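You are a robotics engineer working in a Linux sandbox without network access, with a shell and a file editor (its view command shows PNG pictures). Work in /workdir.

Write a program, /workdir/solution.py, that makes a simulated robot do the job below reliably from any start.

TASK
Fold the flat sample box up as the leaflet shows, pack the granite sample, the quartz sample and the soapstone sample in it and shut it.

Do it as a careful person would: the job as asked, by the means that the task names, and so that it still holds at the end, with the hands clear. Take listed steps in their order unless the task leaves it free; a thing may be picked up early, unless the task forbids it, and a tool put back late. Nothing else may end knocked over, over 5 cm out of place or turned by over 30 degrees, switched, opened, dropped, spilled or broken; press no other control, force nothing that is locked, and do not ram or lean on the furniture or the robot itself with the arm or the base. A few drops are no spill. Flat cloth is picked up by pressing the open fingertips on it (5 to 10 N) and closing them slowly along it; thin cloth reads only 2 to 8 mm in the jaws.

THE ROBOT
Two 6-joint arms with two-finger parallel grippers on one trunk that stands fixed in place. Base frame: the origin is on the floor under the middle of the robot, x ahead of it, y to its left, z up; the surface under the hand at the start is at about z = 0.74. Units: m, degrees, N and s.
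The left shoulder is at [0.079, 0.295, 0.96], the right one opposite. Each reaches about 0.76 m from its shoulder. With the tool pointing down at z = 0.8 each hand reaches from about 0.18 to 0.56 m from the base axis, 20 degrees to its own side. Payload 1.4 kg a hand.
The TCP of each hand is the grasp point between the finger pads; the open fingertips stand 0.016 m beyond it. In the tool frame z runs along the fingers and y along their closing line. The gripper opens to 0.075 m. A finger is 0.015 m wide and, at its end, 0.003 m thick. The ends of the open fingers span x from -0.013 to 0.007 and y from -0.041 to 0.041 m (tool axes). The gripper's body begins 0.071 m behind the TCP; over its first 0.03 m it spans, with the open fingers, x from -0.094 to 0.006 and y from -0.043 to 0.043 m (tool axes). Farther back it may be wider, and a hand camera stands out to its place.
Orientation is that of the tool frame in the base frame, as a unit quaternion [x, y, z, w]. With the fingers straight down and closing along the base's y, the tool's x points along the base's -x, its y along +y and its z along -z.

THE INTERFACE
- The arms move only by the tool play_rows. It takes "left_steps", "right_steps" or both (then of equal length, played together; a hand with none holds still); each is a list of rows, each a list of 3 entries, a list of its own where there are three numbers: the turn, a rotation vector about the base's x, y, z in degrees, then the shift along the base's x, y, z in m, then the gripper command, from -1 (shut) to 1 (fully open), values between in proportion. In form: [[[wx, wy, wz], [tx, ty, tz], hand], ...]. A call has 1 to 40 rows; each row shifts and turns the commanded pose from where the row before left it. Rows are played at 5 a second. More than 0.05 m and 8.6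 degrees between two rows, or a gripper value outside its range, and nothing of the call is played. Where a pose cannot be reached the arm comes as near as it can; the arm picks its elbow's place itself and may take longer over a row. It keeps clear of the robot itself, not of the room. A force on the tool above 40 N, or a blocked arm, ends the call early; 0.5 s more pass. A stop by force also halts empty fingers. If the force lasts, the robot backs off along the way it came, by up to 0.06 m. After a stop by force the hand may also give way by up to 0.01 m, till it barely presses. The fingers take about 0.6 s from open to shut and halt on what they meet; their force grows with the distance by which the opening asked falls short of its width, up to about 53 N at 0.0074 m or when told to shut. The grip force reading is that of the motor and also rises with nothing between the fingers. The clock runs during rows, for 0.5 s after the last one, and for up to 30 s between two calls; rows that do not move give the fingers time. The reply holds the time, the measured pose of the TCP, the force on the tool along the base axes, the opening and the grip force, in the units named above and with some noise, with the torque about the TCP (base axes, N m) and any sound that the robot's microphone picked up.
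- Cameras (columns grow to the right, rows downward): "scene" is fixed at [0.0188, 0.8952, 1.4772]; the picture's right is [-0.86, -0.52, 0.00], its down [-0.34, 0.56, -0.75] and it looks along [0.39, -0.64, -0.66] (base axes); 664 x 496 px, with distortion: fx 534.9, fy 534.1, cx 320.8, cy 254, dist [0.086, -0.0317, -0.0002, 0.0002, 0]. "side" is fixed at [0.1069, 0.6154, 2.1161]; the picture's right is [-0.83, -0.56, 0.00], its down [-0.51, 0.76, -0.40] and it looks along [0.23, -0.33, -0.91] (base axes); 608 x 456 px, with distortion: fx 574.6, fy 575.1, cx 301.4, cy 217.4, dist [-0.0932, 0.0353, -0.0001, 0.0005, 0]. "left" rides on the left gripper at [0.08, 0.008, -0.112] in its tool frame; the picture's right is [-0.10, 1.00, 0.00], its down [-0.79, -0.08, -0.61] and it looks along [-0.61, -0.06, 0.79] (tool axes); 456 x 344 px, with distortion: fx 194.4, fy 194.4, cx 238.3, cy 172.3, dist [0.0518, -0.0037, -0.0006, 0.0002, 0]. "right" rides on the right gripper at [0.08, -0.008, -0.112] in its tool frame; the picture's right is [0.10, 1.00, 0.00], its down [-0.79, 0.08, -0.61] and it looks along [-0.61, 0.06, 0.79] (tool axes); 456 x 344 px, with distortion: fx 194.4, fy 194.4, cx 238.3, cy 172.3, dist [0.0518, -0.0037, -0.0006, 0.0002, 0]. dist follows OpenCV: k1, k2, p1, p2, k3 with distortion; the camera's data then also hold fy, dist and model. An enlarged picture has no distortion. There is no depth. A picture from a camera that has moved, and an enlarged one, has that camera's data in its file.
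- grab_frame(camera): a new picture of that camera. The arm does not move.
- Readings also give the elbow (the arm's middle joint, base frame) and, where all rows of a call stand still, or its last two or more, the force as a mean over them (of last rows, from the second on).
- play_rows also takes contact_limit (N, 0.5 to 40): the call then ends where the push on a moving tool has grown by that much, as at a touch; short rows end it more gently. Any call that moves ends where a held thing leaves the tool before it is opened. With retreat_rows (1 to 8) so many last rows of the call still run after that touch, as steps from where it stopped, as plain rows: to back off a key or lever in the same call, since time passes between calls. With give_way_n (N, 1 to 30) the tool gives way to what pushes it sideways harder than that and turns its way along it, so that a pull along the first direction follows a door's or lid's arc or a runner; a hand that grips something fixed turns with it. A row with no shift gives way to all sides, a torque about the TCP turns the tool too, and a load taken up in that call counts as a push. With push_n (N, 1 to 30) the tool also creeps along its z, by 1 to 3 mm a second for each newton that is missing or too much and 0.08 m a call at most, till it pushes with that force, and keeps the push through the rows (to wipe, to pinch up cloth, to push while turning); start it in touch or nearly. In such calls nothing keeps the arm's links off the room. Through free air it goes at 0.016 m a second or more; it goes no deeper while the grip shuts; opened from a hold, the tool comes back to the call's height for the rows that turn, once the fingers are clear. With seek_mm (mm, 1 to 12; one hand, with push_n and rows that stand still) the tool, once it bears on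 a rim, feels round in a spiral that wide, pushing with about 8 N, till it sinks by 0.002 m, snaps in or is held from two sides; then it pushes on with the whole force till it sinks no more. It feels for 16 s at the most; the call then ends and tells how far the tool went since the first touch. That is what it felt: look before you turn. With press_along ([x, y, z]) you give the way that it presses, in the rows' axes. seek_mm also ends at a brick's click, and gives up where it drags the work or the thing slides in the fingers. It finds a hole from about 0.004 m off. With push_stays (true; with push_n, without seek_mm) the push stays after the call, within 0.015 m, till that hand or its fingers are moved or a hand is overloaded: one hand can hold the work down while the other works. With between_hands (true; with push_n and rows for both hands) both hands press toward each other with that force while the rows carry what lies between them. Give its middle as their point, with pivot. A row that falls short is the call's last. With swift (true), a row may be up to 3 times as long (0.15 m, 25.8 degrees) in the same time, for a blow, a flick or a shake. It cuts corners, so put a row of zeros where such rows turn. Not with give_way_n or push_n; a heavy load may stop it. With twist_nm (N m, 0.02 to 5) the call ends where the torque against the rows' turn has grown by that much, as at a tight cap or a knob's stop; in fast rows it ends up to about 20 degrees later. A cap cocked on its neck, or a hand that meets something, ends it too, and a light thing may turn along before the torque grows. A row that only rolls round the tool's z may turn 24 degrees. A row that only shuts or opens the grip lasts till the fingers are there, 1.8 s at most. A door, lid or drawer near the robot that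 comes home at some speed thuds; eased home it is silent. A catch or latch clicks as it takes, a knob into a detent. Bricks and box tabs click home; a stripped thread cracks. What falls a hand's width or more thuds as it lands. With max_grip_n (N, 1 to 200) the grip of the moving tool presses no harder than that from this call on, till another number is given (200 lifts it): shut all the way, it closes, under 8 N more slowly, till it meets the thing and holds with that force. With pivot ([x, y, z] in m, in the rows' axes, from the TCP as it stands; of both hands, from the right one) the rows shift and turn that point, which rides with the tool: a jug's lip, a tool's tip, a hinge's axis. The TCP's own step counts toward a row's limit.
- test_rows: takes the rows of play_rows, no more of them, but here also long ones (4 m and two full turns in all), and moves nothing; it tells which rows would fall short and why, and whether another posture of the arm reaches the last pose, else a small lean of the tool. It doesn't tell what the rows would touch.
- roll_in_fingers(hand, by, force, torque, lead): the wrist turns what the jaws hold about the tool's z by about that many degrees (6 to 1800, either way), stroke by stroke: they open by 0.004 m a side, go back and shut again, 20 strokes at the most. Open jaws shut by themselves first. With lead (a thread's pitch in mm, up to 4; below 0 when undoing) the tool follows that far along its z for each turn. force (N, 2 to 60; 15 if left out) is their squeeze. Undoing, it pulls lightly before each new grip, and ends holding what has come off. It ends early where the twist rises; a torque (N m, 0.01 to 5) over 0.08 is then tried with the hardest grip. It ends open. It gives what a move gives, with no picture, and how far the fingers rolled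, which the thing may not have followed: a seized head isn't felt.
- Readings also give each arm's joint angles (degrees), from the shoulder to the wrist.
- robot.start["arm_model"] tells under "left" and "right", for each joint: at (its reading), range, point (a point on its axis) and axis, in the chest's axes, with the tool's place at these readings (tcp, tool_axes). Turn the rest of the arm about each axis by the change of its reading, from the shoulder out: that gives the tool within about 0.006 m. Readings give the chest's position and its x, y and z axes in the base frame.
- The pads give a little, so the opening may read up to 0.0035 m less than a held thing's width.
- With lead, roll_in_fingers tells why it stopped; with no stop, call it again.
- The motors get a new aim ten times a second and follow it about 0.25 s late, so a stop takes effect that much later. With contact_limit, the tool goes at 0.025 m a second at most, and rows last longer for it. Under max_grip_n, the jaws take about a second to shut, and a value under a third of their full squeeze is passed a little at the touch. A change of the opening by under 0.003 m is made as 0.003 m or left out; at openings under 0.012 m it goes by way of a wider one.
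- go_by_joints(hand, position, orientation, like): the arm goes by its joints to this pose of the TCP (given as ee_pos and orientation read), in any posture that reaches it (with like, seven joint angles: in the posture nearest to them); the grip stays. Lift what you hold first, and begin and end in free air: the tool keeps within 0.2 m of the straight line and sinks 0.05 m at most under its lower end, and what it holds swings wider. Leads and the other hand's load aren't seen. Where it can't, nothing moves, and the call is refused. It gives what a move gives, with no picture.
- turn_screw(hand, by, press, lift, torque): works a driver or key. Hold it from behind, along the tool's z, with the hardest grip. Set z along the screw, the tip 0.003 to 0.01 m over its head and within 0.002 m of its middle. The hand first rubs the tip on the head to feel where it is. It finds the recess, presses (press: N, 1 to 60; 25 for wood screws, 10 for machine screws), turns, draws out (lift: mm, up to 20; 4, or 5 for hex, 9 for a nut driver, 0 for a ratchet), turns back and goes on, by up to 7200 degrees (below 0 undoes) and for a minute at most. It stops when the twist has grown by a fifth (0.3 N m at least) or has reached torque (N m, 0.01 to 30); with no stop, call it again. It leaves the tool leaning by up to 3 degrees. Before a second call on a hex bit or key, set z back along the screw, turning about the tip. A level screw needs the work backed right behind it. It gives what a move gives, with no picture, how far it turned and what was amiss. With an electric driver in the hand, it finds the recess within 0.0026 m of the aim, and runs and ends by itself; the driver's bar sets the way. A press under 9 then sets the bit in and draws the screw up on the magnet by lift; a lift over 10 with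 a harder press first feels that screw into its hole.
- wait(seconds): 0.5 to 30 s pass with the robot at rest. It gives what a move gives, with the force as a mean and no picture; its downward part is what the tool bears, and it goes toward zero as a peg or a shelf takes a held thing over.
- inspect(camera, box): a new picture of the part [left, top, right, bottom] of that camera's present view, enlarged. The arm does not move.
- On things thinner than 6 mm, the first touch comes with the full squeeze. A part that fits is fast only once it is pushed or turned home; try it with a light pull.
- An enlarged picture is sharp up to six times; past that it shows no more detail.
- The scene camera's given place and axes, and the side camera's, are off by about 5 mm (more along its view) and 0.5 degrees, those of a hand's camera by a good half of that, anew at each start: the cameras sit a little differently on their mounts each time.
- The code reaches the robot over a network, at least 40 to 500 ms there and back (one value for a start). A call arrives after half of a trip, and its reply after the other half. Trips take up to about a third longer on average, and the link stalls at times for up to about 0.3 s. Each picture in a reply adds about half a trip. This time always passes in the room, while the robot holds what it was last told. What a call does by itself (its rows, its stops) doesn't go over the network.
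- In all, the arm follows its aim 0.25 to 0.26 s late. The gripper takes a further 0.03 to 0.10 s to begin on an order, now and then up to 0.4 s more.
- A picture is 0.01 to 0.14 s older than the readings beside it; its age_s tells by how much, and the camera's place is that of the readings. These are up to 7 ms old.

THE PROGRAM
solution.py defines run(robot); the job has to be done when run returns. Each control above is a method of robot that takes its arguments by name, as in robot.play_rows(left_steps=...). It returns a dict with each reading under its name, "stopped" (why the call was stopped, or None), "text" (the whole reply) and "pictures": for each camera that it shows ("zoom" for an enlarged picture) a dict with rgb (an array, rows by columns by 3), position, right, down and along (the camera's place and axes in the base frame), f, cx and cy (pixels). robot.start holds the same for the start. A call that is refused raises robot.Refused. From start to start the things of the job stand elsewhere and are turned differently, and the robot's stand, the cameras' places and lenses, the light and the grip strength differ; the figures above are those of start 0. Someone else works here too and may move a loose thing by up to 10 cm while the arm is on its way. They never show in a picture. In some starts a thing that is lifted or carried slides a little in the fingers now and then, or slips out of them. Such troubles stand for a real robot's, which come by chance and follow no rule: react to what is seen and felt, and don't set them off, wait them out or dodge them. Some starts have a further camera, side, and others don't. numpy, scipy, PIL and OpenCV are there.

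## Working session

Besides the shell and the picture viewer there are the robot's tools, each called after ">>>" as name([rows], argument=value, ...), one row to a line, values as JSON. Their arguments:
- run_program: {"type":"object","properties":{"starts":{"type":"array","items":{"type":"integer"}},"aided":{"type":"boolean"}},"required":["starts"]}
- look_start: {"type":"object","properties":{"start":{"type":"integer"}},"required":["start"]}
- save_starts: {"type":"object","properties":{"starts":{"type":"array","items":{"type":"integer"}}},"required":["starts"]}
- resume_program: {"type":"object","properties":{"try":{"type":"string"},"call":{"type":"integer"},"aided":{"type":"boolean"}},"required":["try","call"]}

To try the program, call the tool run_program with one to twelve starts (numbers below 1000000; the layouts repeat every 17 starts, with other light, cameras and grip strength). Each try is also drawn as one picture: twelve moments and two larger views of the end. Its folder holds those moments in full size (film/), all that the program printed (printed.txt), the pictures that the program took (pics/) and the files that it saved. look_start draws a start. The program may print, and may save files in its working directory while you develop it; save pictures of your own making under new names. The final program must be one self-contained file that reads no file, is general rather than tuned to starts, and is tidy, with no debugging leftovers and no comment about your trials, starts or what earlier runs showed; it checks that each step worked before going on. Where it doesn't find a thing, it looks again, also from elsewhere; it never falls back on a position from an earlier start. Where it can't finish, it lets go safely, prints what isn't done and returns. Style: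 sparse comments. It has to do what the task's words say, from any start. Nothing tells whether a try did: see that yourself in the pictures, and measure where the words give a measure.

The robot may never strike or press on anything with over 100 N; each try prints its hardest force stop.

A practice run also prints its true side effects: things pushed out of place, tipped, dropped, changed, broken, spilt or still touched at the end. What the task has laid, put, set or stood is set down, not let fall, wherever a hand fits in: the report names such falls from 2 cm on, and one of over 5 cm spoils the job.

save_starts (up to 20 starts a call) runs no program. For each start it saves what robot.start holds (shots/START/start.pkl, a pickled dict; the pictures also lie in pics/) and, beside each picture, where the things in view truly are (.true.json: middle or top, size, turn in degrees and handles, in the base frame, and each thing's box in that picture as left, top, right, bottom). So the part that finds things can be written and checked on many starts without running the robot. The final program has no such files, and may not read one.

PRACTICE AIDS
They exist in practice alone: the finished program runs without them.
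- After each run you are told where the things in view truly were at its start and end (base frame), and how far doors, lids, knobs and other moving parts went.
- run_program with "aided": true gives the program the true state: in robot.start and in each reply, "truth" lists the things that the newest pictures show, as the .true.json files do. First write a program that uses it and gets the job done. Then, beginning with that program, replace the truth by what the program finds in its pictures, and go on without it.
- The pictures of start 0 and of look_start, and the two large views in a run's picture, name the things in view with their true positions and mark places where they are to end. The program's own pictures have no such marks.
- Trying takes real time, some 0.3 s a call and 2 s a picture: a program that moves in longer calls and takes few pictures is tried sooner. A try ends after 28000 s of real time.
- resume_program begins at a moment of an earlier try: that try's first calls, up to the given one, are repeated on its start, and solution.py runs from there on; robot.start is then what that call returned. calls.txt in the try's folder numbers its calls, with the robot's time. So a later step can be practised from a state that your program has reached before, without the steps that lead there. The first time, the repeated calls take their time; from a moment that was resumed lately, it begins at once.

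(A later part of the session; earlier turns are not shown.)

View /tmp/m_scene0.png

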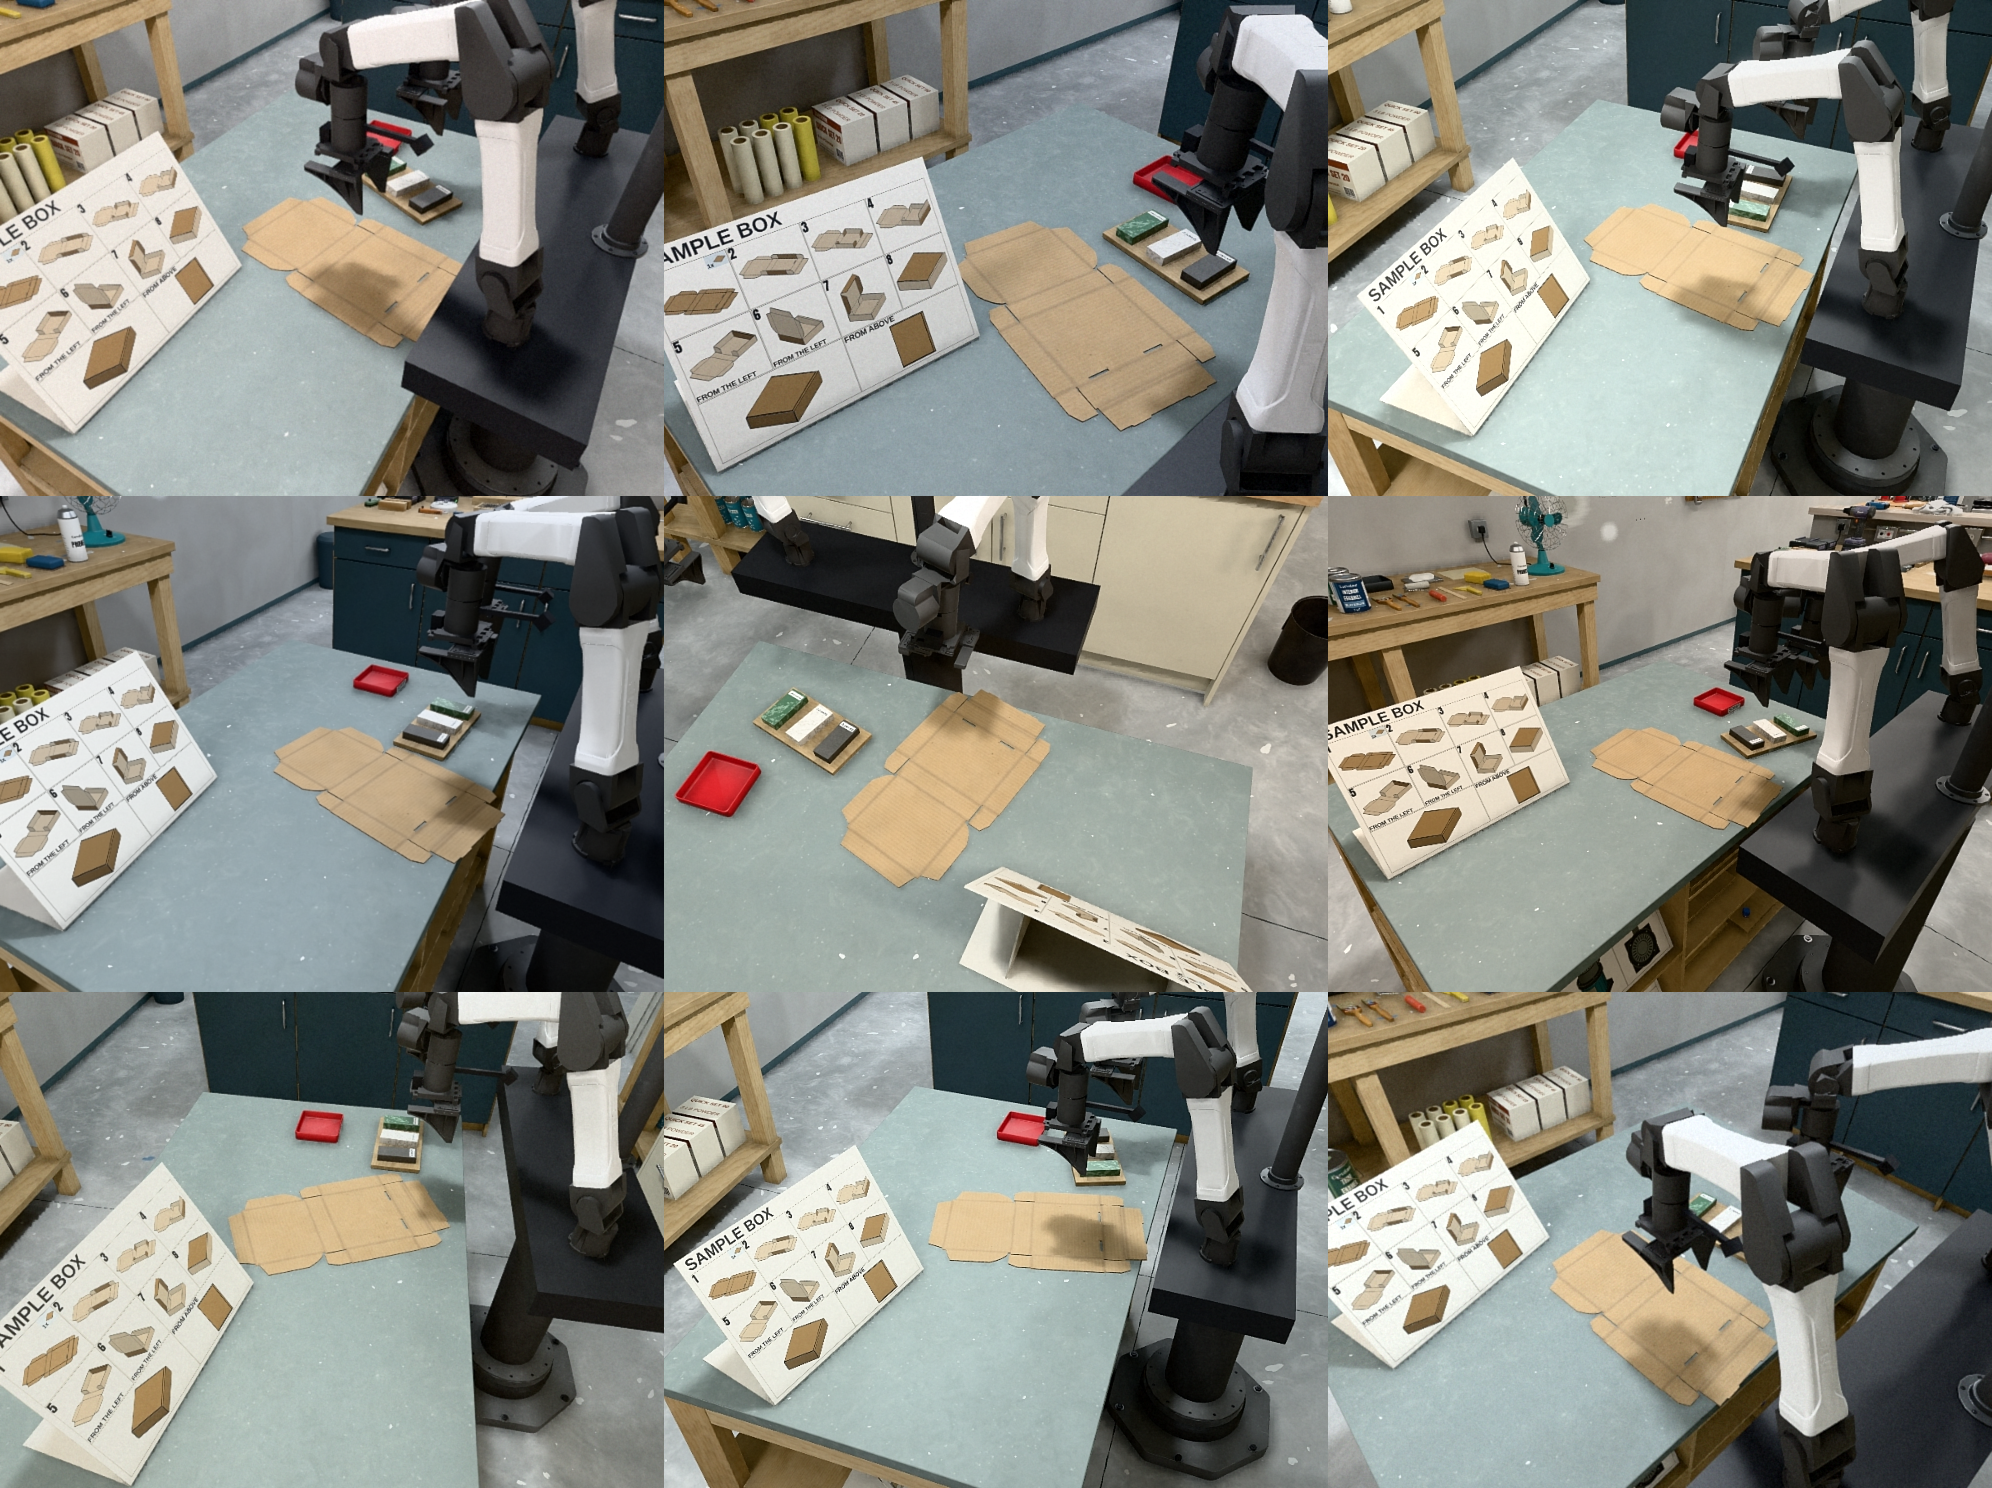

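View /tmp/m_scene1.png

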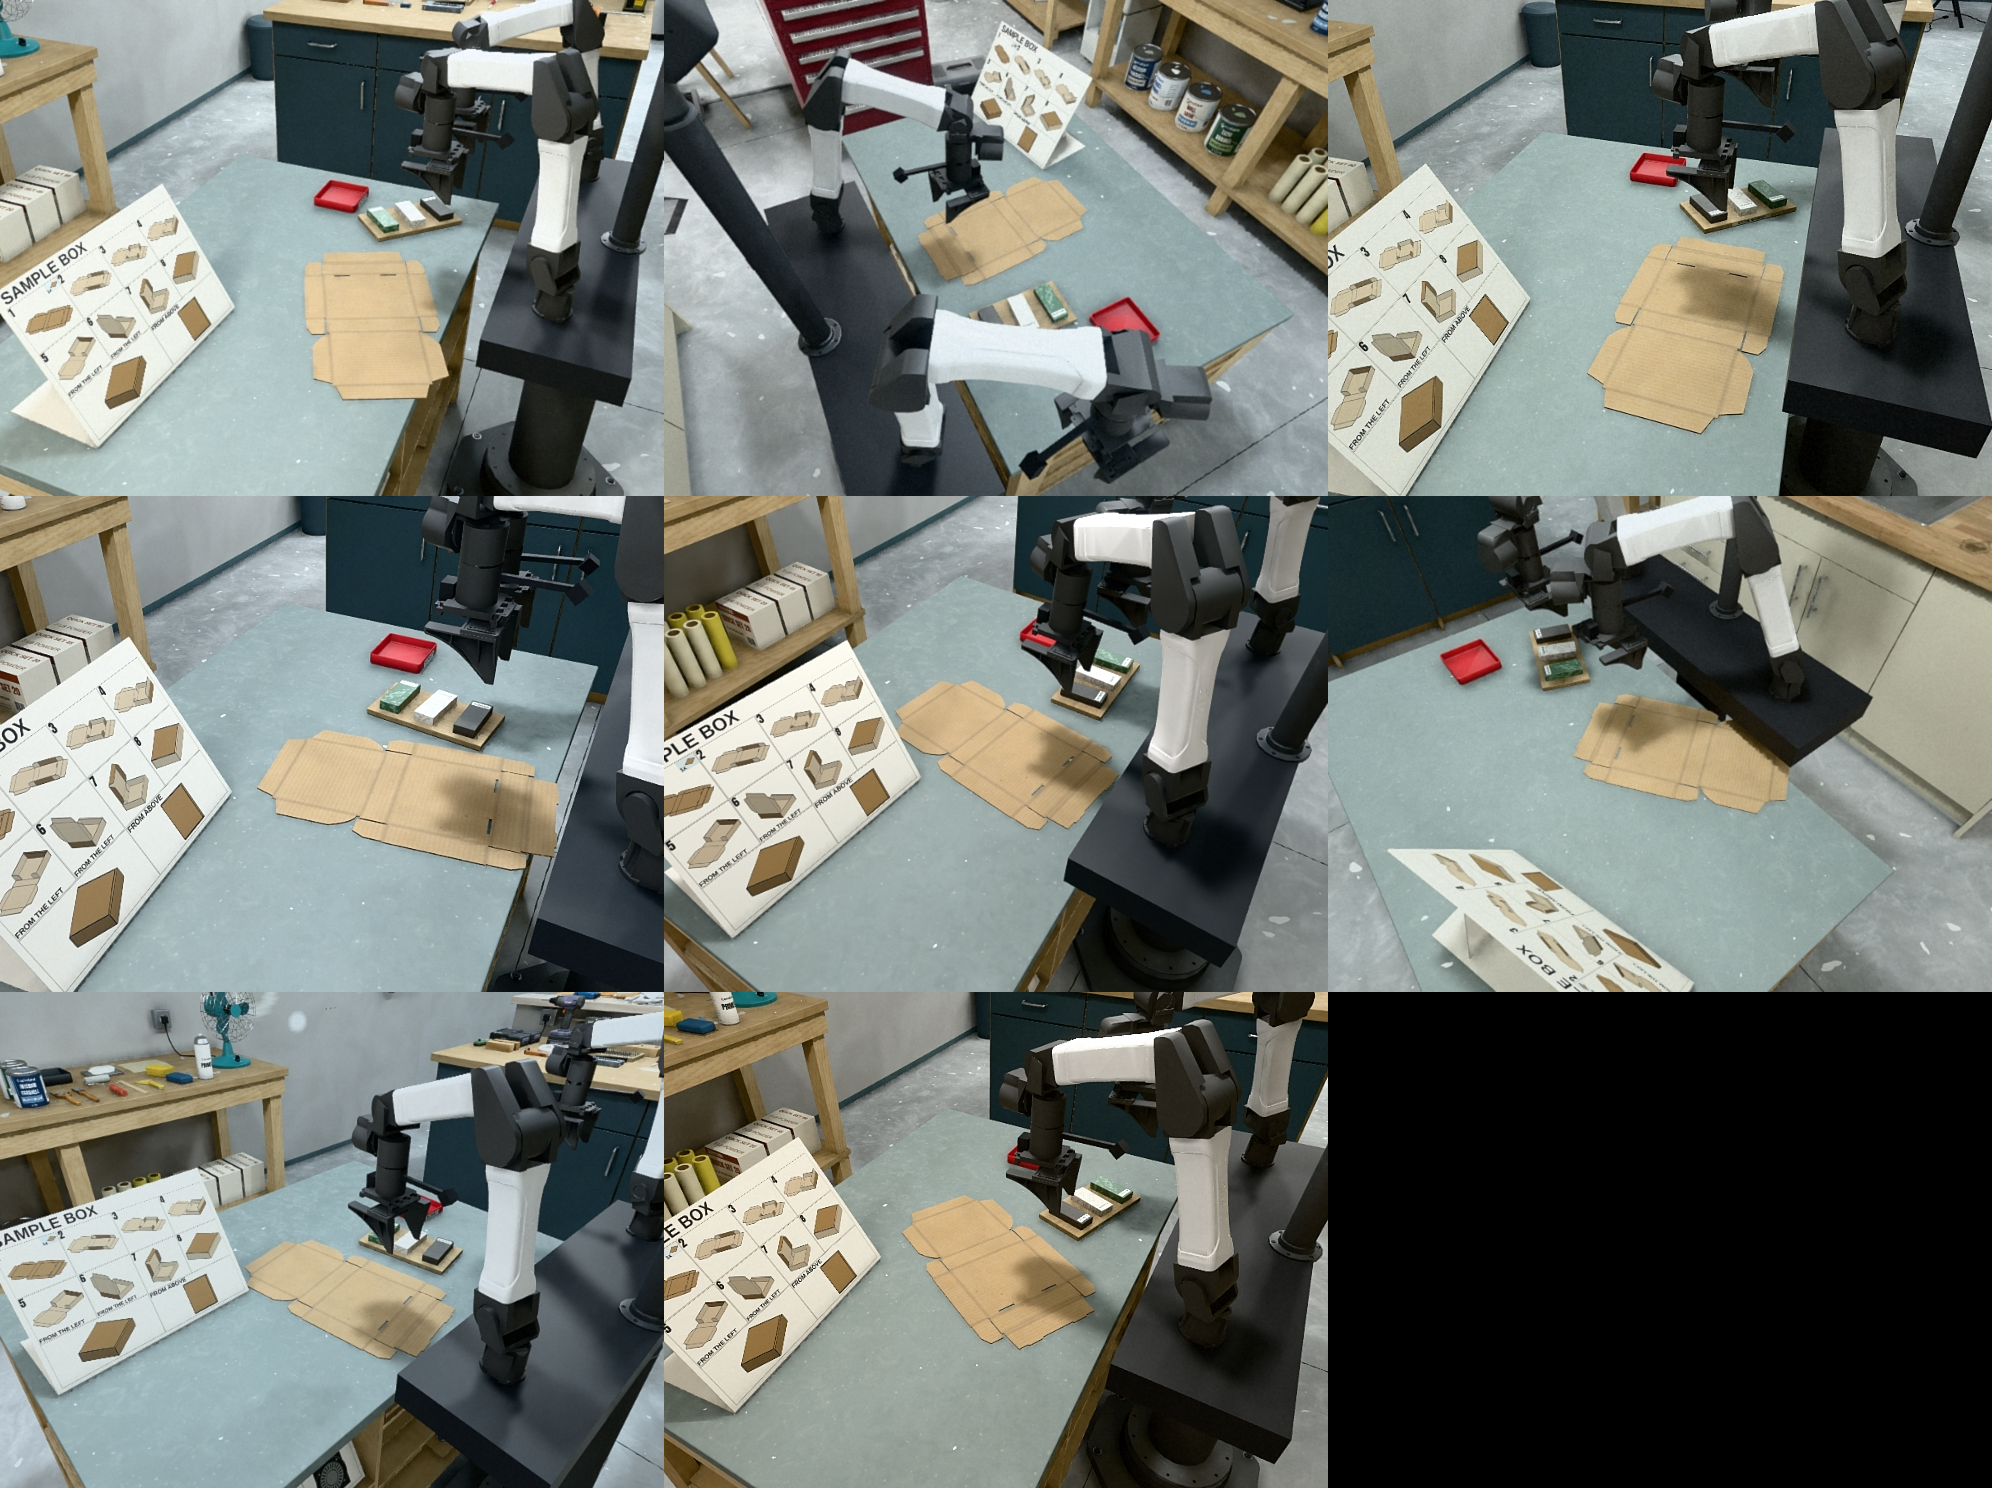

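```bash
cd /workdir; cat > solution.py <<'E'
from PIL import Image
def run(robot):
    print([k for k in dir(robot) if not k.startswith('_')])
    for t in robot.start.get('truth',[]): print(t)
    for i,b in enumerate([[0,200,170,330],[130,160,320,300],[10,290,180,420],[120,250,320,400],[290,210,460,340],[340,280,560,440]]):
        r=robot.inspect(camera='scene',box=b)
        print({k:(v if k!='rgb' else v.shape) for k,v in r['pictures']['zoom'].items()})
        print(r['text'])
E
```

```text
(no output)
```

>>> run_program(starts=[1], aided=true)

```text
start 1: the program ran to its end; ended at 4 s after 6 calls; force stops 0; side effects: none; picture: runs/002_start1/film.png
truly, at the start (base frame, m): flat sample box middle [0.413, 0.115, 0.741], turned -102.0 degrees; granite sample middle [0.371, -0.132, 0.764], turned -4.0 degrees; flat sample box inside top [0.415, 0.114, 0.743], turned -102.0 degrees; quartz sample middle [0.449, -0.14, 0.764], turned -9.0 degrees; soapstone sample middle [0.527, -0.147, 0.764], turned -5.0 degrees; flat sample box right front ear middle [0.286, 0.021, 0.741], turned to -0.0 degrees (shut 90.0, open 0.0); flat sample box inner wall middle [0.264, 0.146, 0.741], turned to 0.0 degrees (shut 90.0, open 0.0); flat sample box wall top middle [0.288, 0.141, 0.741], turned to -0.0 degrees (shut 90.0, open 0.0); flat sample box front wall middle [0.312, 0.136, 0.741], turned to -0.0 degrees (shut 90.0, open 0.0); flat sample box right side middle [0.389, -0.001, 0.741], turned to 0.0 degrees (shut 90.0, open 0.0); flat sample box left front ear middle [0.335, 0.252, 0.741], turned to -0.0 degrees (shut 90.0, open 0.0); flat sample box left side middle [0.438, 0.23, 0.741], turned to 0.0 degrees (shut 90.0, open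 0.0); flat sample box right back ear middle [0.489, -0.022, 0.741], turned to 0.0 degrees (shut 90.0, open 0.0); flat sample box back wall middle [0.514, 0.093, 0.741], turned to -0.0 degrees (shut 90.0, open 0.0); stone sample board middle [0.449, -0.14, 0.747], turned -6.0 degrees; scrap tray middle [0.6, -0.345, 0.753], turned -90.0 degrees
truly, at the end (base frame, m): flat sample box middle [0.413, 0.115, 0.741], turned -102.0 degrees; granite sample middle [0.371, -0.132, 0.764], turned -4.0 degrees; flat sample box inside top [0.415, 0.114, 0.743], turned -102.0 degrees; quartz sample middle [0.449, -0.14, 0.764], turned -9.0 degrees; soapstone sample middle [0.527, -0.147, 0.764], turned -5.0 degrees; flat sample box right front ear middle [0.286, 0.021, 0.741], turned to -0.0 degrees (shut 90.0, open 0.0); flat sample box inner wall middle [0.264, 0.146, 0.741], turned to 0.0 degrees (shut 90.0, open 0.0); flat sample box wall top middle [0.288, 0.141, 0.741], turned to -0.0 degrees (shut 90.0, open 0.0); flat sample box front wall middle [0.312, 0.136, 0.741], turned to -0.0 degrees (shut 90.0, open 0.0); flat sample box right side middle [0.389, -0.001, 0.741], turned to 0.0 degrees (shut 90.0, open 0.0); flat sample box left front ear middle [0.335, 0.252, 0.741], turned to -0.0 degrees (shut 90.0, open 0.0); flat sample box left side middle [0.438, 0.23, 0.741], turned to 0.0 degrees (shut 90.0, open 0.0); flat sample box right back ear middle [0.489, -0.022, 0.741], turned to 0.0 degrees (shut 90.0, open 0.0); flat sample box back wall middle [0.514, 0.093, 0.741], turned to -0.0 degrees (shut 90.0, open 0.0); stone sample board middle [0.449, -0.14, 0.747], turned -6.0 degrees; scrap tray middle [0.6, -0.345, 0.753], turned -90.0 degrees
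truly, parts that move: flat sample box right front ear turns from 90 (shut) to 0 (open) degrees: -0 at the start, -0 to -0 on the way, -0 at the end; flat sample box inner wall turns from 90 (shut) to 0 (open) degrees: 0 at the start, 0 to 0 on the way, 0 at the end; flat sample box wall top turns from 90 (shut) to 0 (open) degrees: -0 at the start, -0 to -0 on the way, -0 at the end; flat sample box front wall turns from 90 (shut) to 0 (open) degrees: -0 at the start, -0 to -0 on the way, -0 at the end; flat sample box right side turns from 90 (shut) to 0 (open) degrees: 0 at the start, 0 to 0 on the way, 0 at the end; flat sample box left front ear turns from 90 (shut) to 0 (open) degrees: -0 at the start, -0 to -0 on the way, -0 at the end; flat sample box left side turns from 90 (shut) to 0 (open) degrees: 0 at the start, 0 to 0 on the way, 0 at the end; flat sample box right back ear turns from 90 (shut) to 0 (open) degrees: 0 at the start, 0 to 0 on the way, 0 at the end
'centre': [0.489, -0.022, 0.741], 'handles': [[0.508, -0.022, 0.741]], 'moves': 'turns', 'axis': [-0.21, -0.98, 0.0], 'pivot': [0.465, -0.018, 0.741], 'now': 0.0, 'shut_open': [90.0, 0.0]}
{'name': 'flat sample box back wall', 'centre': [0.514, 0.093, 0.741], 'moves': 'turns', 'axis': [-0.21, -0.98, 0.0], 'pivot': [0.493, 0.098, 0.741], 'now': -0.0, 'shut_open': [90.0, 0.0]}
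{'name': 'stone sample board', 'centre': [0.449, -0.14, 0.747], 'size': [0.24, 0.125, 0.014], 'yaw': -6.0, 'tilt': 0, 'foot_top_z': [0.74, 0.754]}
{'name': 'scrap tray', 'centre': [0.6, -0.345, 0.753], 'size': [0.12, 0.12, 0.026], 'yaw': -90.0, 'tilt': 0, 'foot_top_z': [0.74, 0.766]}
{'position': array([-0.0431,  0.7696,  1.5176]), 'right': array([-0.6669, -0.7452,  0.    ]), 'down': array([-0.462 ,  0.4134, -0.7846]), 'along': array([ 0.5847, -0.5232, -0.62  ]), 'f': 2583.2, 'cx': 1226.4, 'cy': 206.8, 'age_s': 0.037, 'rgb': (498, 664, 3)}
3.84 times; it has an f, cx and cy of its own
{'position': array([-0.0431,  0.7696,  1.5176]), 'right': array([-0.6669, -0.7452,  0.    ]), 'down': array([-0.462 ,  0.4134, -0.7846]), 'along': array([ 0.5847, -0.5232, -0.62  ]), 'f': 2364.1, 'cx': 666.8, 'cy': 333.3, 'age_s': 0.026, 'rgb': (498, 664, 3)}
3.52 times; it has an f, cx and cy of its own
{'position': array([-0.0431,  0.7696,  1.5176]), 'right': array([-0.6669, -0.7452,  0.    ]), 'down': array([-0.462 ,  0.4134, -0.7846]), 'along': array([ 0.5847, -0.5232, -0.62  ]), 'f': 2586.5, 'cx': 1189.2, 'cy': -136.6, 'age_s': 0.038, 'rgb': (498, 664, 3)}
3.85 times; it has an f, cx and cy of its own
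{'position': array([-0.0431,  0.7696,  1.5176]), 'right': array([-0.6669, -0.7452,  0.    ]), 'down': array([-0.462 ,  0.4134, -0.7846]), 'along': array([ 0.5847, -0.5232, -0.62  ]), 'f': 2236.9, 'cx': 665.0, 'cy': 13.2, 'age_s': 0.03, 'rgb': (498, 664, 3)}
3.33 times; it has an f, cx and cy of its own
{'position': array([-0.0431,  0.7696,  1.5176]), 'right': array([-0.6669, -0.7452,  0.    ]), 'down': array([-0.462 ,  0.4134, -0.7846]), 'along': array([ 0.5847, -0.5232, -0.62  ]), 'f': 2573.5, 'cx': 125.4, 'cy': 168.5, 'age_s': 0.022, 'rgb': (498, 664, 3)}
3.83 times; it has an f, cx and cy of its own
{'position': array([-0.0431,  0.7696,  1.5176]), 'right': array([-0.6669, -0.7452,  0.    ]), 'down': array([-0.462 ,  0.4134, -0.7846]), 'along': array([ 0.5847, -0.5232, -0.62  ]), 'f': 2050.6, 'cx': -58.3, 'cy': -72.8, 'age_s': 0.014, 'rgb': (498, 664, 3)}
3.05 times; it has an f, cx and cy of its own
```

```bash
cd /workdir; ls -R runs/002_start1; cat runs/002_start1/calls.txt; head -c 1500 runs/002_start1/printed.txt; python3 -c "
from PIL import Image
import glob
fs=sorted(glob.glob('runs/002_start1/pics/*zoom*.png'))
M=Image.new('RGB',(664*2,498*2))
for i,f in enumerate(fs[:4]): M.paste(Image.open(f),((i%2)*664,(i//2)*498))
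M.save('/tmp/a.png')
M=Image.new('RGB',(664*2,498))
for i,f in enumerate(fs[4:]): M.paste(Image.open(f),((i%2)*664,(i//2)*498))
M.save('/tmp/b.png')
"
```

```text
runs/002_start1:
calls.txt
film
film.png
pics
printed.txt
solution.py

runs/002_start1/film:
00_0s.png
01_0s.png
02_0s.png
03_0s.png
04_0s.png
05_0s.png
06_4s.png
07_4s.png
08_4s.png
09_4s.png
10_4s.png
11_4s.png

runs/002_start1/pics:
000_left.json
000_left.png
000_right.json
000_right.png
000_scene.json
000_scene.png
000_side.json
000_side.png
001_zoom.json
001_zoom.png
002_zoom.json
002_zoom.png
003_zoom.json
003_zoom.png
004_zoom.json
004_zoom.png
005_zoom.json
005_zoom.png
006_zoom.json
006_zoom.png
1 0.2 s inspect
2 0.8 s inspect
3 1.4 s inspect
4 1.9 s inspect
5 2.6 s inspect
6 3.2 s inspect
['Refused', 'start']
{'name': 'flat sample box', 'centre': [0.413, 0.115, 0.741], 'size': [0.193, 0.163, 0.003], 'yaw': -102.0, 'tilt': 0, 'foot_top_z': [0.74, 0.743]}
{'name': 'granite sample', 'centre': [0.371, -0.132, 0.764], 'size': [0.042, 0.1, 0.02], 'yaw': -4.0, 'tilt': 0, 'foot_top_z': [0.754, 0.774]}
{'name': 'flat sample box inside', 'top': [0.415, 0.114, 0.743], 'size': [0.166, 0.126], 'yaw': -102.0}
{'name': 'quartz sample', 'centre': [0.449, -0.14, 0.764], 'size': [0.042, 0.1, 0.02], 'yaw': -9.0, 'tilt': 0, 'foot_top_z': [0.754, 0.774]}
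{'name': 'soapstone sample', 'centre': [0.527, -0.147, 0.764], 'size': [0.042, 0.1, 0.02], 'yaw': -5.0, 'tilt': 0, 'foot_top_z': [0.754, 0.774]}
{'name': 'flat sample box right front ear', 'centre': [0.286, 0.021, 0.741], 'handles': [[0.266, 0.03, 0.741]], 'moves': 'turns', 'axis': [0.21, 0.98, 0.0], 'pivot': [0.312, 0.015, 0.741], 'now': -0.0, 'shut_open': [90.0, 0.0]}
{'name': 'flat sample box inner wall', 'centre': [0.264, 0.146, 0.741], 'handles': [[0.251, 0.149, 0.741]], 'moves': 'turns', 'axis': [0.21, 0.98, 0.0], 'pivot': [0.285, 0.142, 0.741], 'now': 0.0, 'shut_open': [90.0, 0.0]}
{'name': 'flat sample box wall top', 'centre': [0.288, 0.141, 0.741], 'moves': 'turns', 'axis': [0.21, 0.98, 0.0], 'pivot': [0.291, 0.141, 0.741], 'now': -0.0, 'shut_open': [90.0, 0.0]}
{'name': 'flat sample box front wall', 'centre': [0.312, 0.136, 0.741], 'moves': 'turns', 'axis': [0.21, 0.98, 0.0], 'pivot': [0.334, 0.132, 0.741], 'now': -0.0, 
```

View /tmp/a.png

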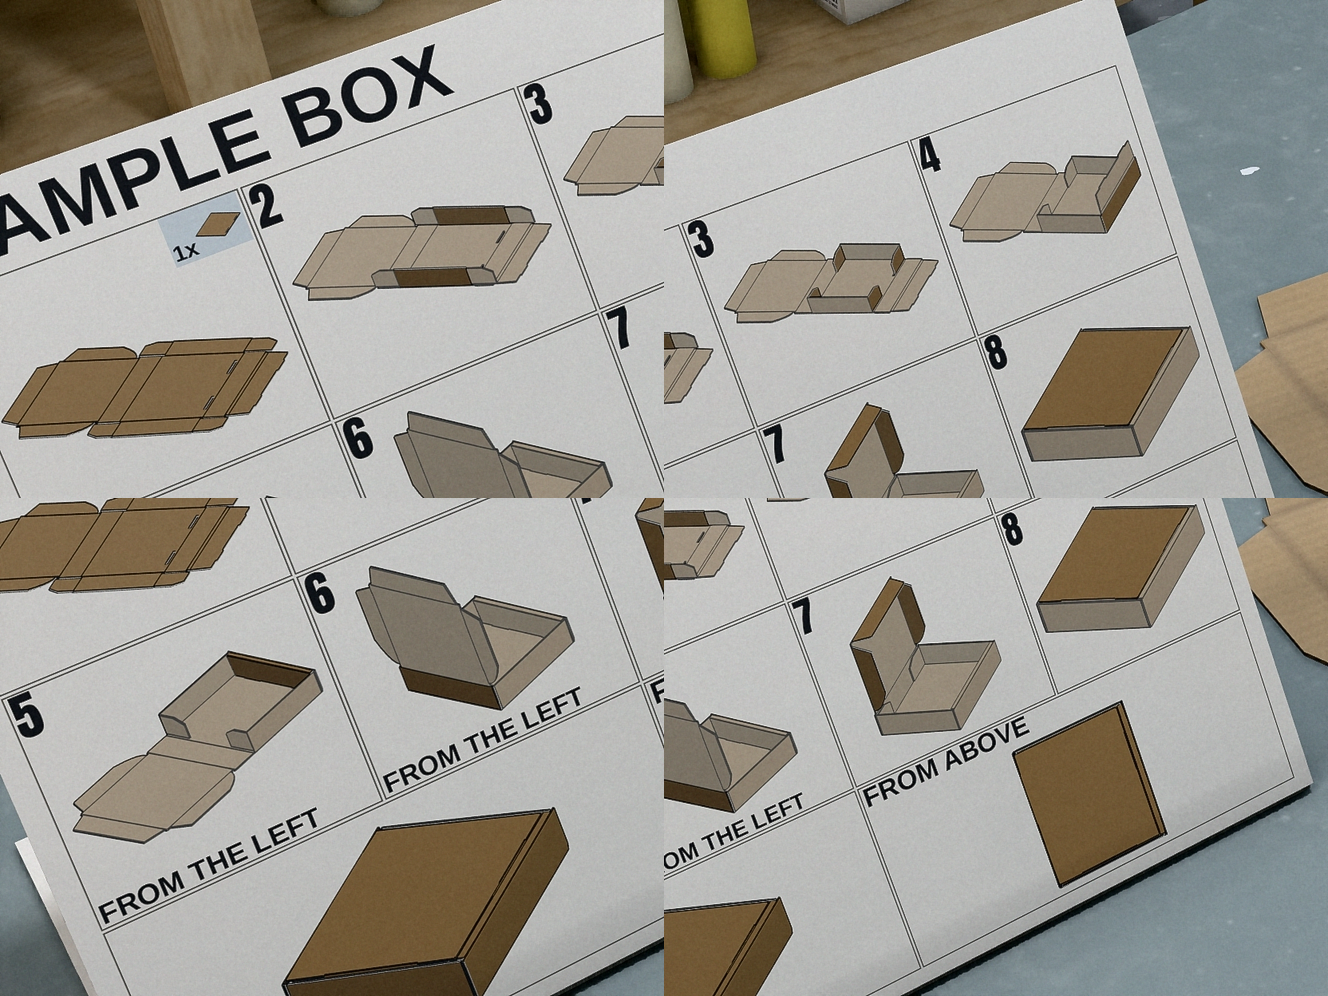

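View /tmp/b.png

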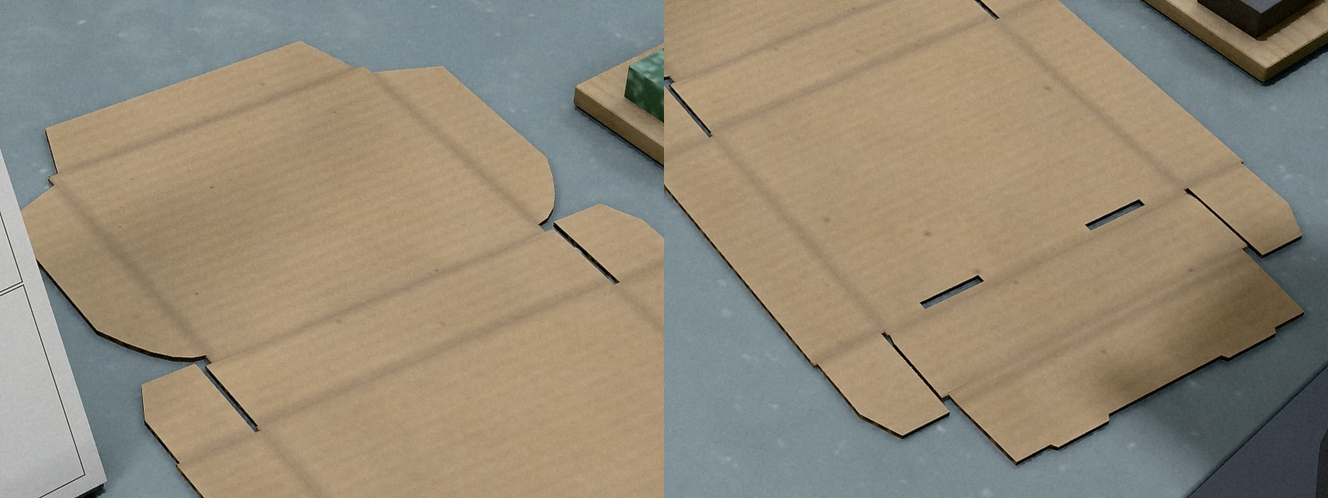

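```bash
mkdir -p /workdir/dev; cd /workdir; cat > dev/lib0.py <<'E'
import numpy as np, pickle, json
from scipy.spatial.transform import Rotation as Rot
np.set_printoptions(precision=4,suppress=True,linewidth=200)
LOG=open('log.txt','w')
def log(*a): print(*a,file=LOG,flush=True)
def project(c,P):
    d=np.atleast_2d(P)-c['position']; z=d@c['along']; x=d@c['right']/z; y=d@c['down']/z
    if 'dist' in c:
        k1,k2,p1,p2,k3=c['dist']; r=x*x+y*y; g=1+r*(k1+r*(k2+r*k3))
        x,y=x*g+2*p1*x*y+p2*(r+2*x*x),y*g+p1*(r+2*y*y)+2*p2*x*y
    return np.c_[c['f']*x+c['cx'],c.get('fy',c['f'])*y+c['cy']]
def zoom(robot,cam,P,pad=5):
    c=robot.start['pictures'][cam]; uv=project(c,P); h,w=c['rgb'].shape[:2]
    b=[max(0,uv[:,0].min()-pad),max(0,uv[:,1].min()-pad),min(w,uv[:,0].max()+pad),min(h,uv[:,1].max()+pad)]
    return robot.inspect(camera=cam,box=[int(v) for v in b])
def cube(p,r): return np.array([[a,b,c] for a in(-r,r) for b in(-r,r) for c in(-r,r)])+p
E
cat dev/lib0.py > solution.py; cat >> solution.py <<'E'
def run(robot):
    T={t['name']:t for t in robot.start['truth']}
    b=T['flat sample box']; a=np.radians(b['yaw']); R=np.array([[np.cos(a),-np.sin(a),0],[np.sin(a),np.cos(a),0],[0,0,1]])
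    r=robot.play_rows(left_steps=[[[0,0,0],[-0.005,0.04,0.01],1]]*8,right_steps=[[[0,0,0],[0,-0.03,0.01],1]]*8)
    log(r['text']); log(list(r), list(r['pictures']))
    for i in range(4):
        r=robot.play_rows(left_steps=[[[0,0,0],[0,0,0],1]]); log(r['clock'],r['left_ee_pos'],r['left_orientation'],r['left_contact_force'])
    for i in range(6):
        r=robot.play_rows(left_steps=[[[0,0,0],[0,0,-0.002],1]]); log(r['clock'],r['left_ee_pos'],r['left_orientation'],r['left_contact_force'])
    for i in range(6):
        r=robot.play_rows(left_steps=[[[0,0,0],[0,0,0.002],1]]); log(r['clock'],r['left_ee_pos'],r['left_orientation'],r['left_contact_force'])
    out=[]
    for v in (-0.12,-0.02,0.08,0.18,0.27):
        for u in (-0.07,0.07):
            P=np.array([[u+du,v+dv,0] for du in(-.08,.08) for dv in(-.06,.06)])@R.T+b['centre']
            r=zoom(robot,'side',P,0); out.append(r['pictures']['zoom'])
            for t in r['truth']: T[t['name']]=t
    r=robot.grab_frame(camera='side')
    for t in r['truth']: T[t['name']]=t
    pickle.dump((T,out),open('geo.pkl','wb'))
E
```

```text
(no output)
```

>>> run_program(starts=[12], aided=true)

```text
start 12: the program ran to its end; ended at 23 s after 28 calls; force stops 0; side effects: none; picture: runs/003_start12/film.png
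truly, at the start (base frame, m): flat sample box middle [0.352, 0.138, 0.741], turned -81.0 degrees; granite sample middle [0.375, -0.08, 0.764], turned -4.0 degrees; flat sample box inside top [0.354, 0.138, 0.743], turned -81.0 degrees; quartz sample middle [0.453, -0.089, 0.764], turned -9.0 degrees; soapstone sample middle [0.53, -0.097, 0.764], turned -5.0 degrees; stone sample board middle [0.453, -0.089, 0.747], turned -6.0 degrees; flat sample box right front ear middle [0.268, 0.004, 0.741], turned to 0.0 degrees (shut 90.0, open 0.0); flat sample box right side middle [0.371, 0.021, 0.741], turned to 0.0 degrees (shut 90.0, open 0.0); flat sample box front wall middle [0.25, 0.121, 0.741], turned to -0.0 degrees (shut 90.0, open 0.0); flat sample box wall top middle [0.226, 0.117, 0.741], turned to -0.0 degrees (shut 90.0, open 0.0); flat sample box inner wall middle [0.202, 0.113, 0.741], turned to -0.0 degrees (shut 90.0, open 0.0); flat sample box left side middle [0.333, 0.254, 0.741], turned to 0.0 degrees (shut 90.0, open 0.0); flat sample box right back ear middle [0.473, 0.038, 0.741], turned to 0.0 degrees (shut 90.0, open 0.0); flat sample box left front ear middle [0.229, 0.237, 0.741], turned to 0.0 degrees (shut 90.0, open 0.0); flat sample box back wall middle [0.454, 0.154, 0.741], turned to -0.0 degrees (shut 90.0, open 0.0); flat sample box left back ear middle [0.435, 0.27, 0.741], turned to 0.0 degrees (shut 90.0, open 0.0)
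truly, at the end (base frame, m): flat sample box middle [0.352, 0.138, 0.741], turned -81.0 degrees; granite sample middle [0.375, -0.08, 0.764], turned -4.0 degrees; flat sample box inside top [0.354, 0.138, 0.743], turned -81.0 degrees; quartz sample middle [0.453, -0.089, 0.764], turned -9.0 degrees; soapstone sample middle [0.53, -0.097, 0.764], turned -5.0 degrees; flat sample box left side middle [0.333, 0.254, 0.741], turned to 0.0 degrees (shut 90.0, open 0.0); flat sample box left front ear middle [0.229, 0.237, 0.741], turned to 0.0 degrees (shut 90.0, open 0.0); stone sample board middle [0.453, -0.089, 0.747], turned -6.0 degrees; flat sample box left back ear middle [0.435, 0.27, 0.741], turned to 0.0 degrees (shut 90.0, open 0.0); flat sample box front wall middle [0.25, 0.121, 0.741], turned to -0.0 degrees (shut 90.0, open 0.0); flat sample box wall top middle [0.226, 0.117, 0.741], turned to -0.0 degrees (shut 90.0, open 0.0); flat sample box right front ear middle [0.268, 0.004, 0.741], turned to 0.0 degrees (shut 90.0, open 0.0); flat sample box inner wall middle [0.202, 0.113, 0.741], turned to -0.0 degrees (shut 90.0, open 0.0); flat sample box right side middle [0.371, 0.021, 0.741], turned to 0.0 degrees (shut 90.0, open 0.0); flat sample box back wall middle [0.454, 0.154, 0.741], turned to -0.0 degrees (shut 90.0, open 0.0); scrap tray middle [0.6, -0.295, 0.753], turned -90.0 degrees
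truly, parts that move: flat sample box right front ear turns from 90 (shut) to 0 (open) degrees: 0 at the start, 0 to 0 on the way, 0 at the end; flat sample box right side turns from 90 (shut) to 0 (open) degrees: 0 at the start, 0 to 0 on the way, 0 at the end; flat sample box front wall turns from 90 (shut) to 0 (open) degrees: -0 at the start, -0 to -0 on the way, -0 at the end; flat sample box wall top turns from 90 (shut) to 0 (open) degrees: -0 at the start, -0 to -0 on the way, -0 at the end; flat sample box inner wall turns from 90 (shut) to 0 (open) degrees: -0 at the start, -0 to -0 on the way, -0 at the end; flat sample box left side turns from 90 (shut) to 0 (open) degrees: 0 at the start, 0 to 0 on the way, 0 at the end; flat sample box right back ear turns from 90 (shut) to 0 (open) degrees: 0 at the start, 0 to 0 on the way, 0 at the end; flat sample box left front ear turns from 90 (shut) to 0 (open) degrees: 0 at the start, 0 to 0 on the way, 0 at the end
```

```bash
cd /workdir; cat runs/003_start12/log.txt; ls runs/003_start12; cat > /tmp/g.py <<'E'
import os; os.chdir('/tmp')
exec(open('/workdir/dev/lib0.py').read())
import cv2
T,out=pickle.load(open('/workdir/runs/003_start12/geo.pkl','rb'))
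b=T['flat sample box']; a=np.radians(b['yaw']); R=np.array([[np.cos(a),-np.sin(a),0],[np.sin(a),np.cos(a),0],[0,0,1]])
s=0.0004
U,V=np.meshgrid(np.arange(-.16,.16,s),np.arange(-.2,.35,s),indexing='ij')
P=np.c_[U.ravel(),V.ravel(),0*U.ravel()+0.002]@R.T+b['centre']
acc=np.zeros(U.shape+(3,)); W=np.zeros(U.shape)
for c in out:
    uv=project(c,P).astype(np.float32).reshape(U.shape+(2,))
    im=cv2.remap(c['rgb'],uv[...,0],uv[...,1],cv2.INTER_LINEAR).astype(float)
    h,w=c['rgb'].shape[:2]
    m=np.clip(np.minimum(np.minimum(uv[...,0],w-1-uv[...,0]),np.minimum(uv[...,1],h-1-uv[...,1])),0,None)**2
    acc+=im*m[...,None]; W+=m
im=(acc/np.maximum(W,1e-6)[...,None]).astype(np.uint8)
cv2.imwrite('/tmp/ortho.png',im[...,::-1])
for n,t in T.items():
    if 'pivot' in t: print(n[16:],'c',(np.array(t['centre'])-b['centre'])@R,'piv',(np.array(t['pivot'])-b['centre'])@R,'ax',np.array(t['axis'])@R,[(np.array(h)-b['centre'])@R for h in t.get('handles',[])])
E
python3 /tmp/g.py
```

```text
clock: 1.5
left_ee_pos: [0.2959, 0.2628, 1.0347]
left_orientation: [0.001, 1.0, -0.003, 0.003]
left_contact_force: [3.2, -1.0, 1.4]
left_moment: [0.01, -0.07, 0.02]
left_opening: 0.075
left_gripper_force: 0.0
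left_joint angles: [7.5, 2.9, 0.0, 89.1, 87.6, 89.7, 7.3]
left_elbow: [0.0931, 0.2959, 1.224]
left hand out of reach, approached as far as the arm can: row 4 (row 4: joint 4 at its end (1 is at the shoulder); short by 0.022 m and 0.0 degrees)
right_ee_pos: [0.3252, -0.2081, 0.9922]
right_orientation: [-0.002, 1.0, -0.002, 0.008]
right_contact_force: [0.5, 1.3, -0.4]
right_moment: [-0.03, -0.09, -0.06]
right_opening: 0.075
right_gripper_force: 0.1
right_joint angles: [16.8, 10.3, 0.0, 90.4, 78.5, 90.5, 16.6]
right_elbow: [0.124, -0.281, 1.2201]
left joints allow a turn about the tool's z of: [100.0, -90.0]
right joints allow a turn about the tool's z of: [100.0, -140.0]
chest position: [-0.0, 0.0, 0.9601]
chest axes: [[1.0, 0.0, 0.0], [0.0, 1.0, 0.0], [0.0, 0.0, 1.0]]
['stopped', 'text', 'clock', 'left_ee_pos', 'left_orientation', 'left_contact_force', 'left_moment', 'left_opening', 'left_gripper_force', 'left_joint angles', 'left_elbow', 'left hand out of reach, approached as far as the arm can', 'right_ee_pos', 'right_orientation', 'right_contact_force', 'right_moment', 'right_opening', 'right_gripper_force', 'right_joint angles', 'right_elbow', "left joints allow a turn about the tool's z of", "right joints allow a turn about the tool's z of", 'chest position', 'chest axes', 'truth', 'pictures'] []
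2.5 [0.2949, 0.263, 1.0347] [0.001, 1.0, -0.003, 0.003] [2.6, -1.3, 1.8]
3.5 [0.2949, 0.263, 1.0347] [0.001, 1.0, -0.003, 0.003] [2.9, -1.0, 1.9]
4.5 [0.2949, 0.263, 1.0347] [0.001, 1.0, -0.003, 0.003] [2.6, -1.0, 1.9]
5.5 [0.2948, 0.263, 1.0347] [0.001, 1.0, -0.003, 0.003] [3.0, -1.4, 1.3]
6.5 [0.2933, 0.2634, 1.0329] [0.0, 1.0, -0.003, 0.0] [2.7, -0.4, 1.8]
7.5 [0.2916, 0.2635, 1.0305] [0.001, 1.0, -0.002, -0.003] [4.2, -0.3, 2.1]
8.5 [0.2916, 0.264, 1.0285] [0.002, 1.0, -0.002, -0.003] [3.0, -1.0, 1.8]
9.5 [0.2917, 0.264, 1.0262] [0.002, 1.0, -0.002, -0.003] [3.0, -0.6, 2.1]
10.6 [0.2916, 0.2644, 1.0249] [0.002, 1.0, -0.002, -0.003] [3.1, -0.8, 2.0]
11.6 [0.2915, 0.2645, 1.0225] [0.002, 1.0, -0.002, -0.003] [2.8, -0.7, 1.7]
12.6 [0.2911, 0.2646, 1.0228] [0.002, 1.0, -0.002, -0.003] [-1.0, -0.8, -1.4]
13.6 [0.2907, 0.2648, 1.0232] [0.002, 1.0, -0.002, -0.003] [-1.8, -0.8, -1.9]
14.6 [0.2913, 0.2651, 1.0255] [0.002, 1.0, -0.002, -0.002] [-1.7, -0.9, -2.5]
15.6 [0.2916, 0.2649, 1.0279] [0.002, 1.0, -0.002, 0.0] [-0.9, 0.3, -2.0]
16.6 [0.2919, 0.2647, 1.031] [0.002, 1.0, -0.002, 0.002] [0.2, -0.9, -0.4]
17.6 [0.2914, 0.2647, 1.0312] [0.002, 1.0, -0.003, 0.0] [0.2, -0.8, -1.2]
calls.txt
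film
film.png
geo.pkl
log.txt
pics
printed.txt
solution.py
right front ear c [ 0.1192 -0.1039  0.    ] piv [ 0.1193 -0.0776  0.    ] ax [-1.0028 -0.0032  0.    ] [array([ 0.1148, -0.1255,  0.    ])]
right side c [0.1185 0.0005 0.    ] piv [0.0973 0.0008 0.    ] ax [ 0.0032 -1.0028  0.    ] []
front wall c [ 0.0008 -0.1034  0.    ] piv [ 0.0013 -0.0812  0.    ] ax [-1.0028 -0.0032  0.    ] []
wall top c [ 0.001  -0.1277  0.    ] piv [ 0.0015 -0.1248  0.    ] ax [-1.0028 -0.0032  0.    ] []
inner wall c [ 0.0012 -0.1521  0.    ] piv [ 0.0015 -0.1309  0.    ] ax [-1.0028 -0.0032  0.    ] [array([ 0.0012, -0.1652,  0.    ])]
left side c [-0.1175 -0.0006  0.    ] piv [-0.0962  0.      0.    ] ax [-0.0032  1.0028  0.    ] []
right back ear c [0.1177 0.1039 0.    ] piv [0.1189 0.0794 0.    ] ax [1.0028 0.0032 0.    ] [array([0.1134, 0.1218, 0.    ])]
left front ear c [-0.117 -0.106  0.   ] piv [-0.1177 -0.0785  0.    ] ax [-1.0028 -0.0032  0.    ] [array([-0.1081, -0.1266,  0.    ])]
back wall c [0.0002 0.1032 0.    ] piv [-0.0002  0.082   0.    ] ax [1.0028 0.0032 0.    ] []
left back ear c [-0.1174  0.1026  0.    ] piv [-0.1183  0.0775  0.    ] ax [1.0028 0.0032 0.    ] [array([-0.1095,  0.1206,  0.    ])]
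```

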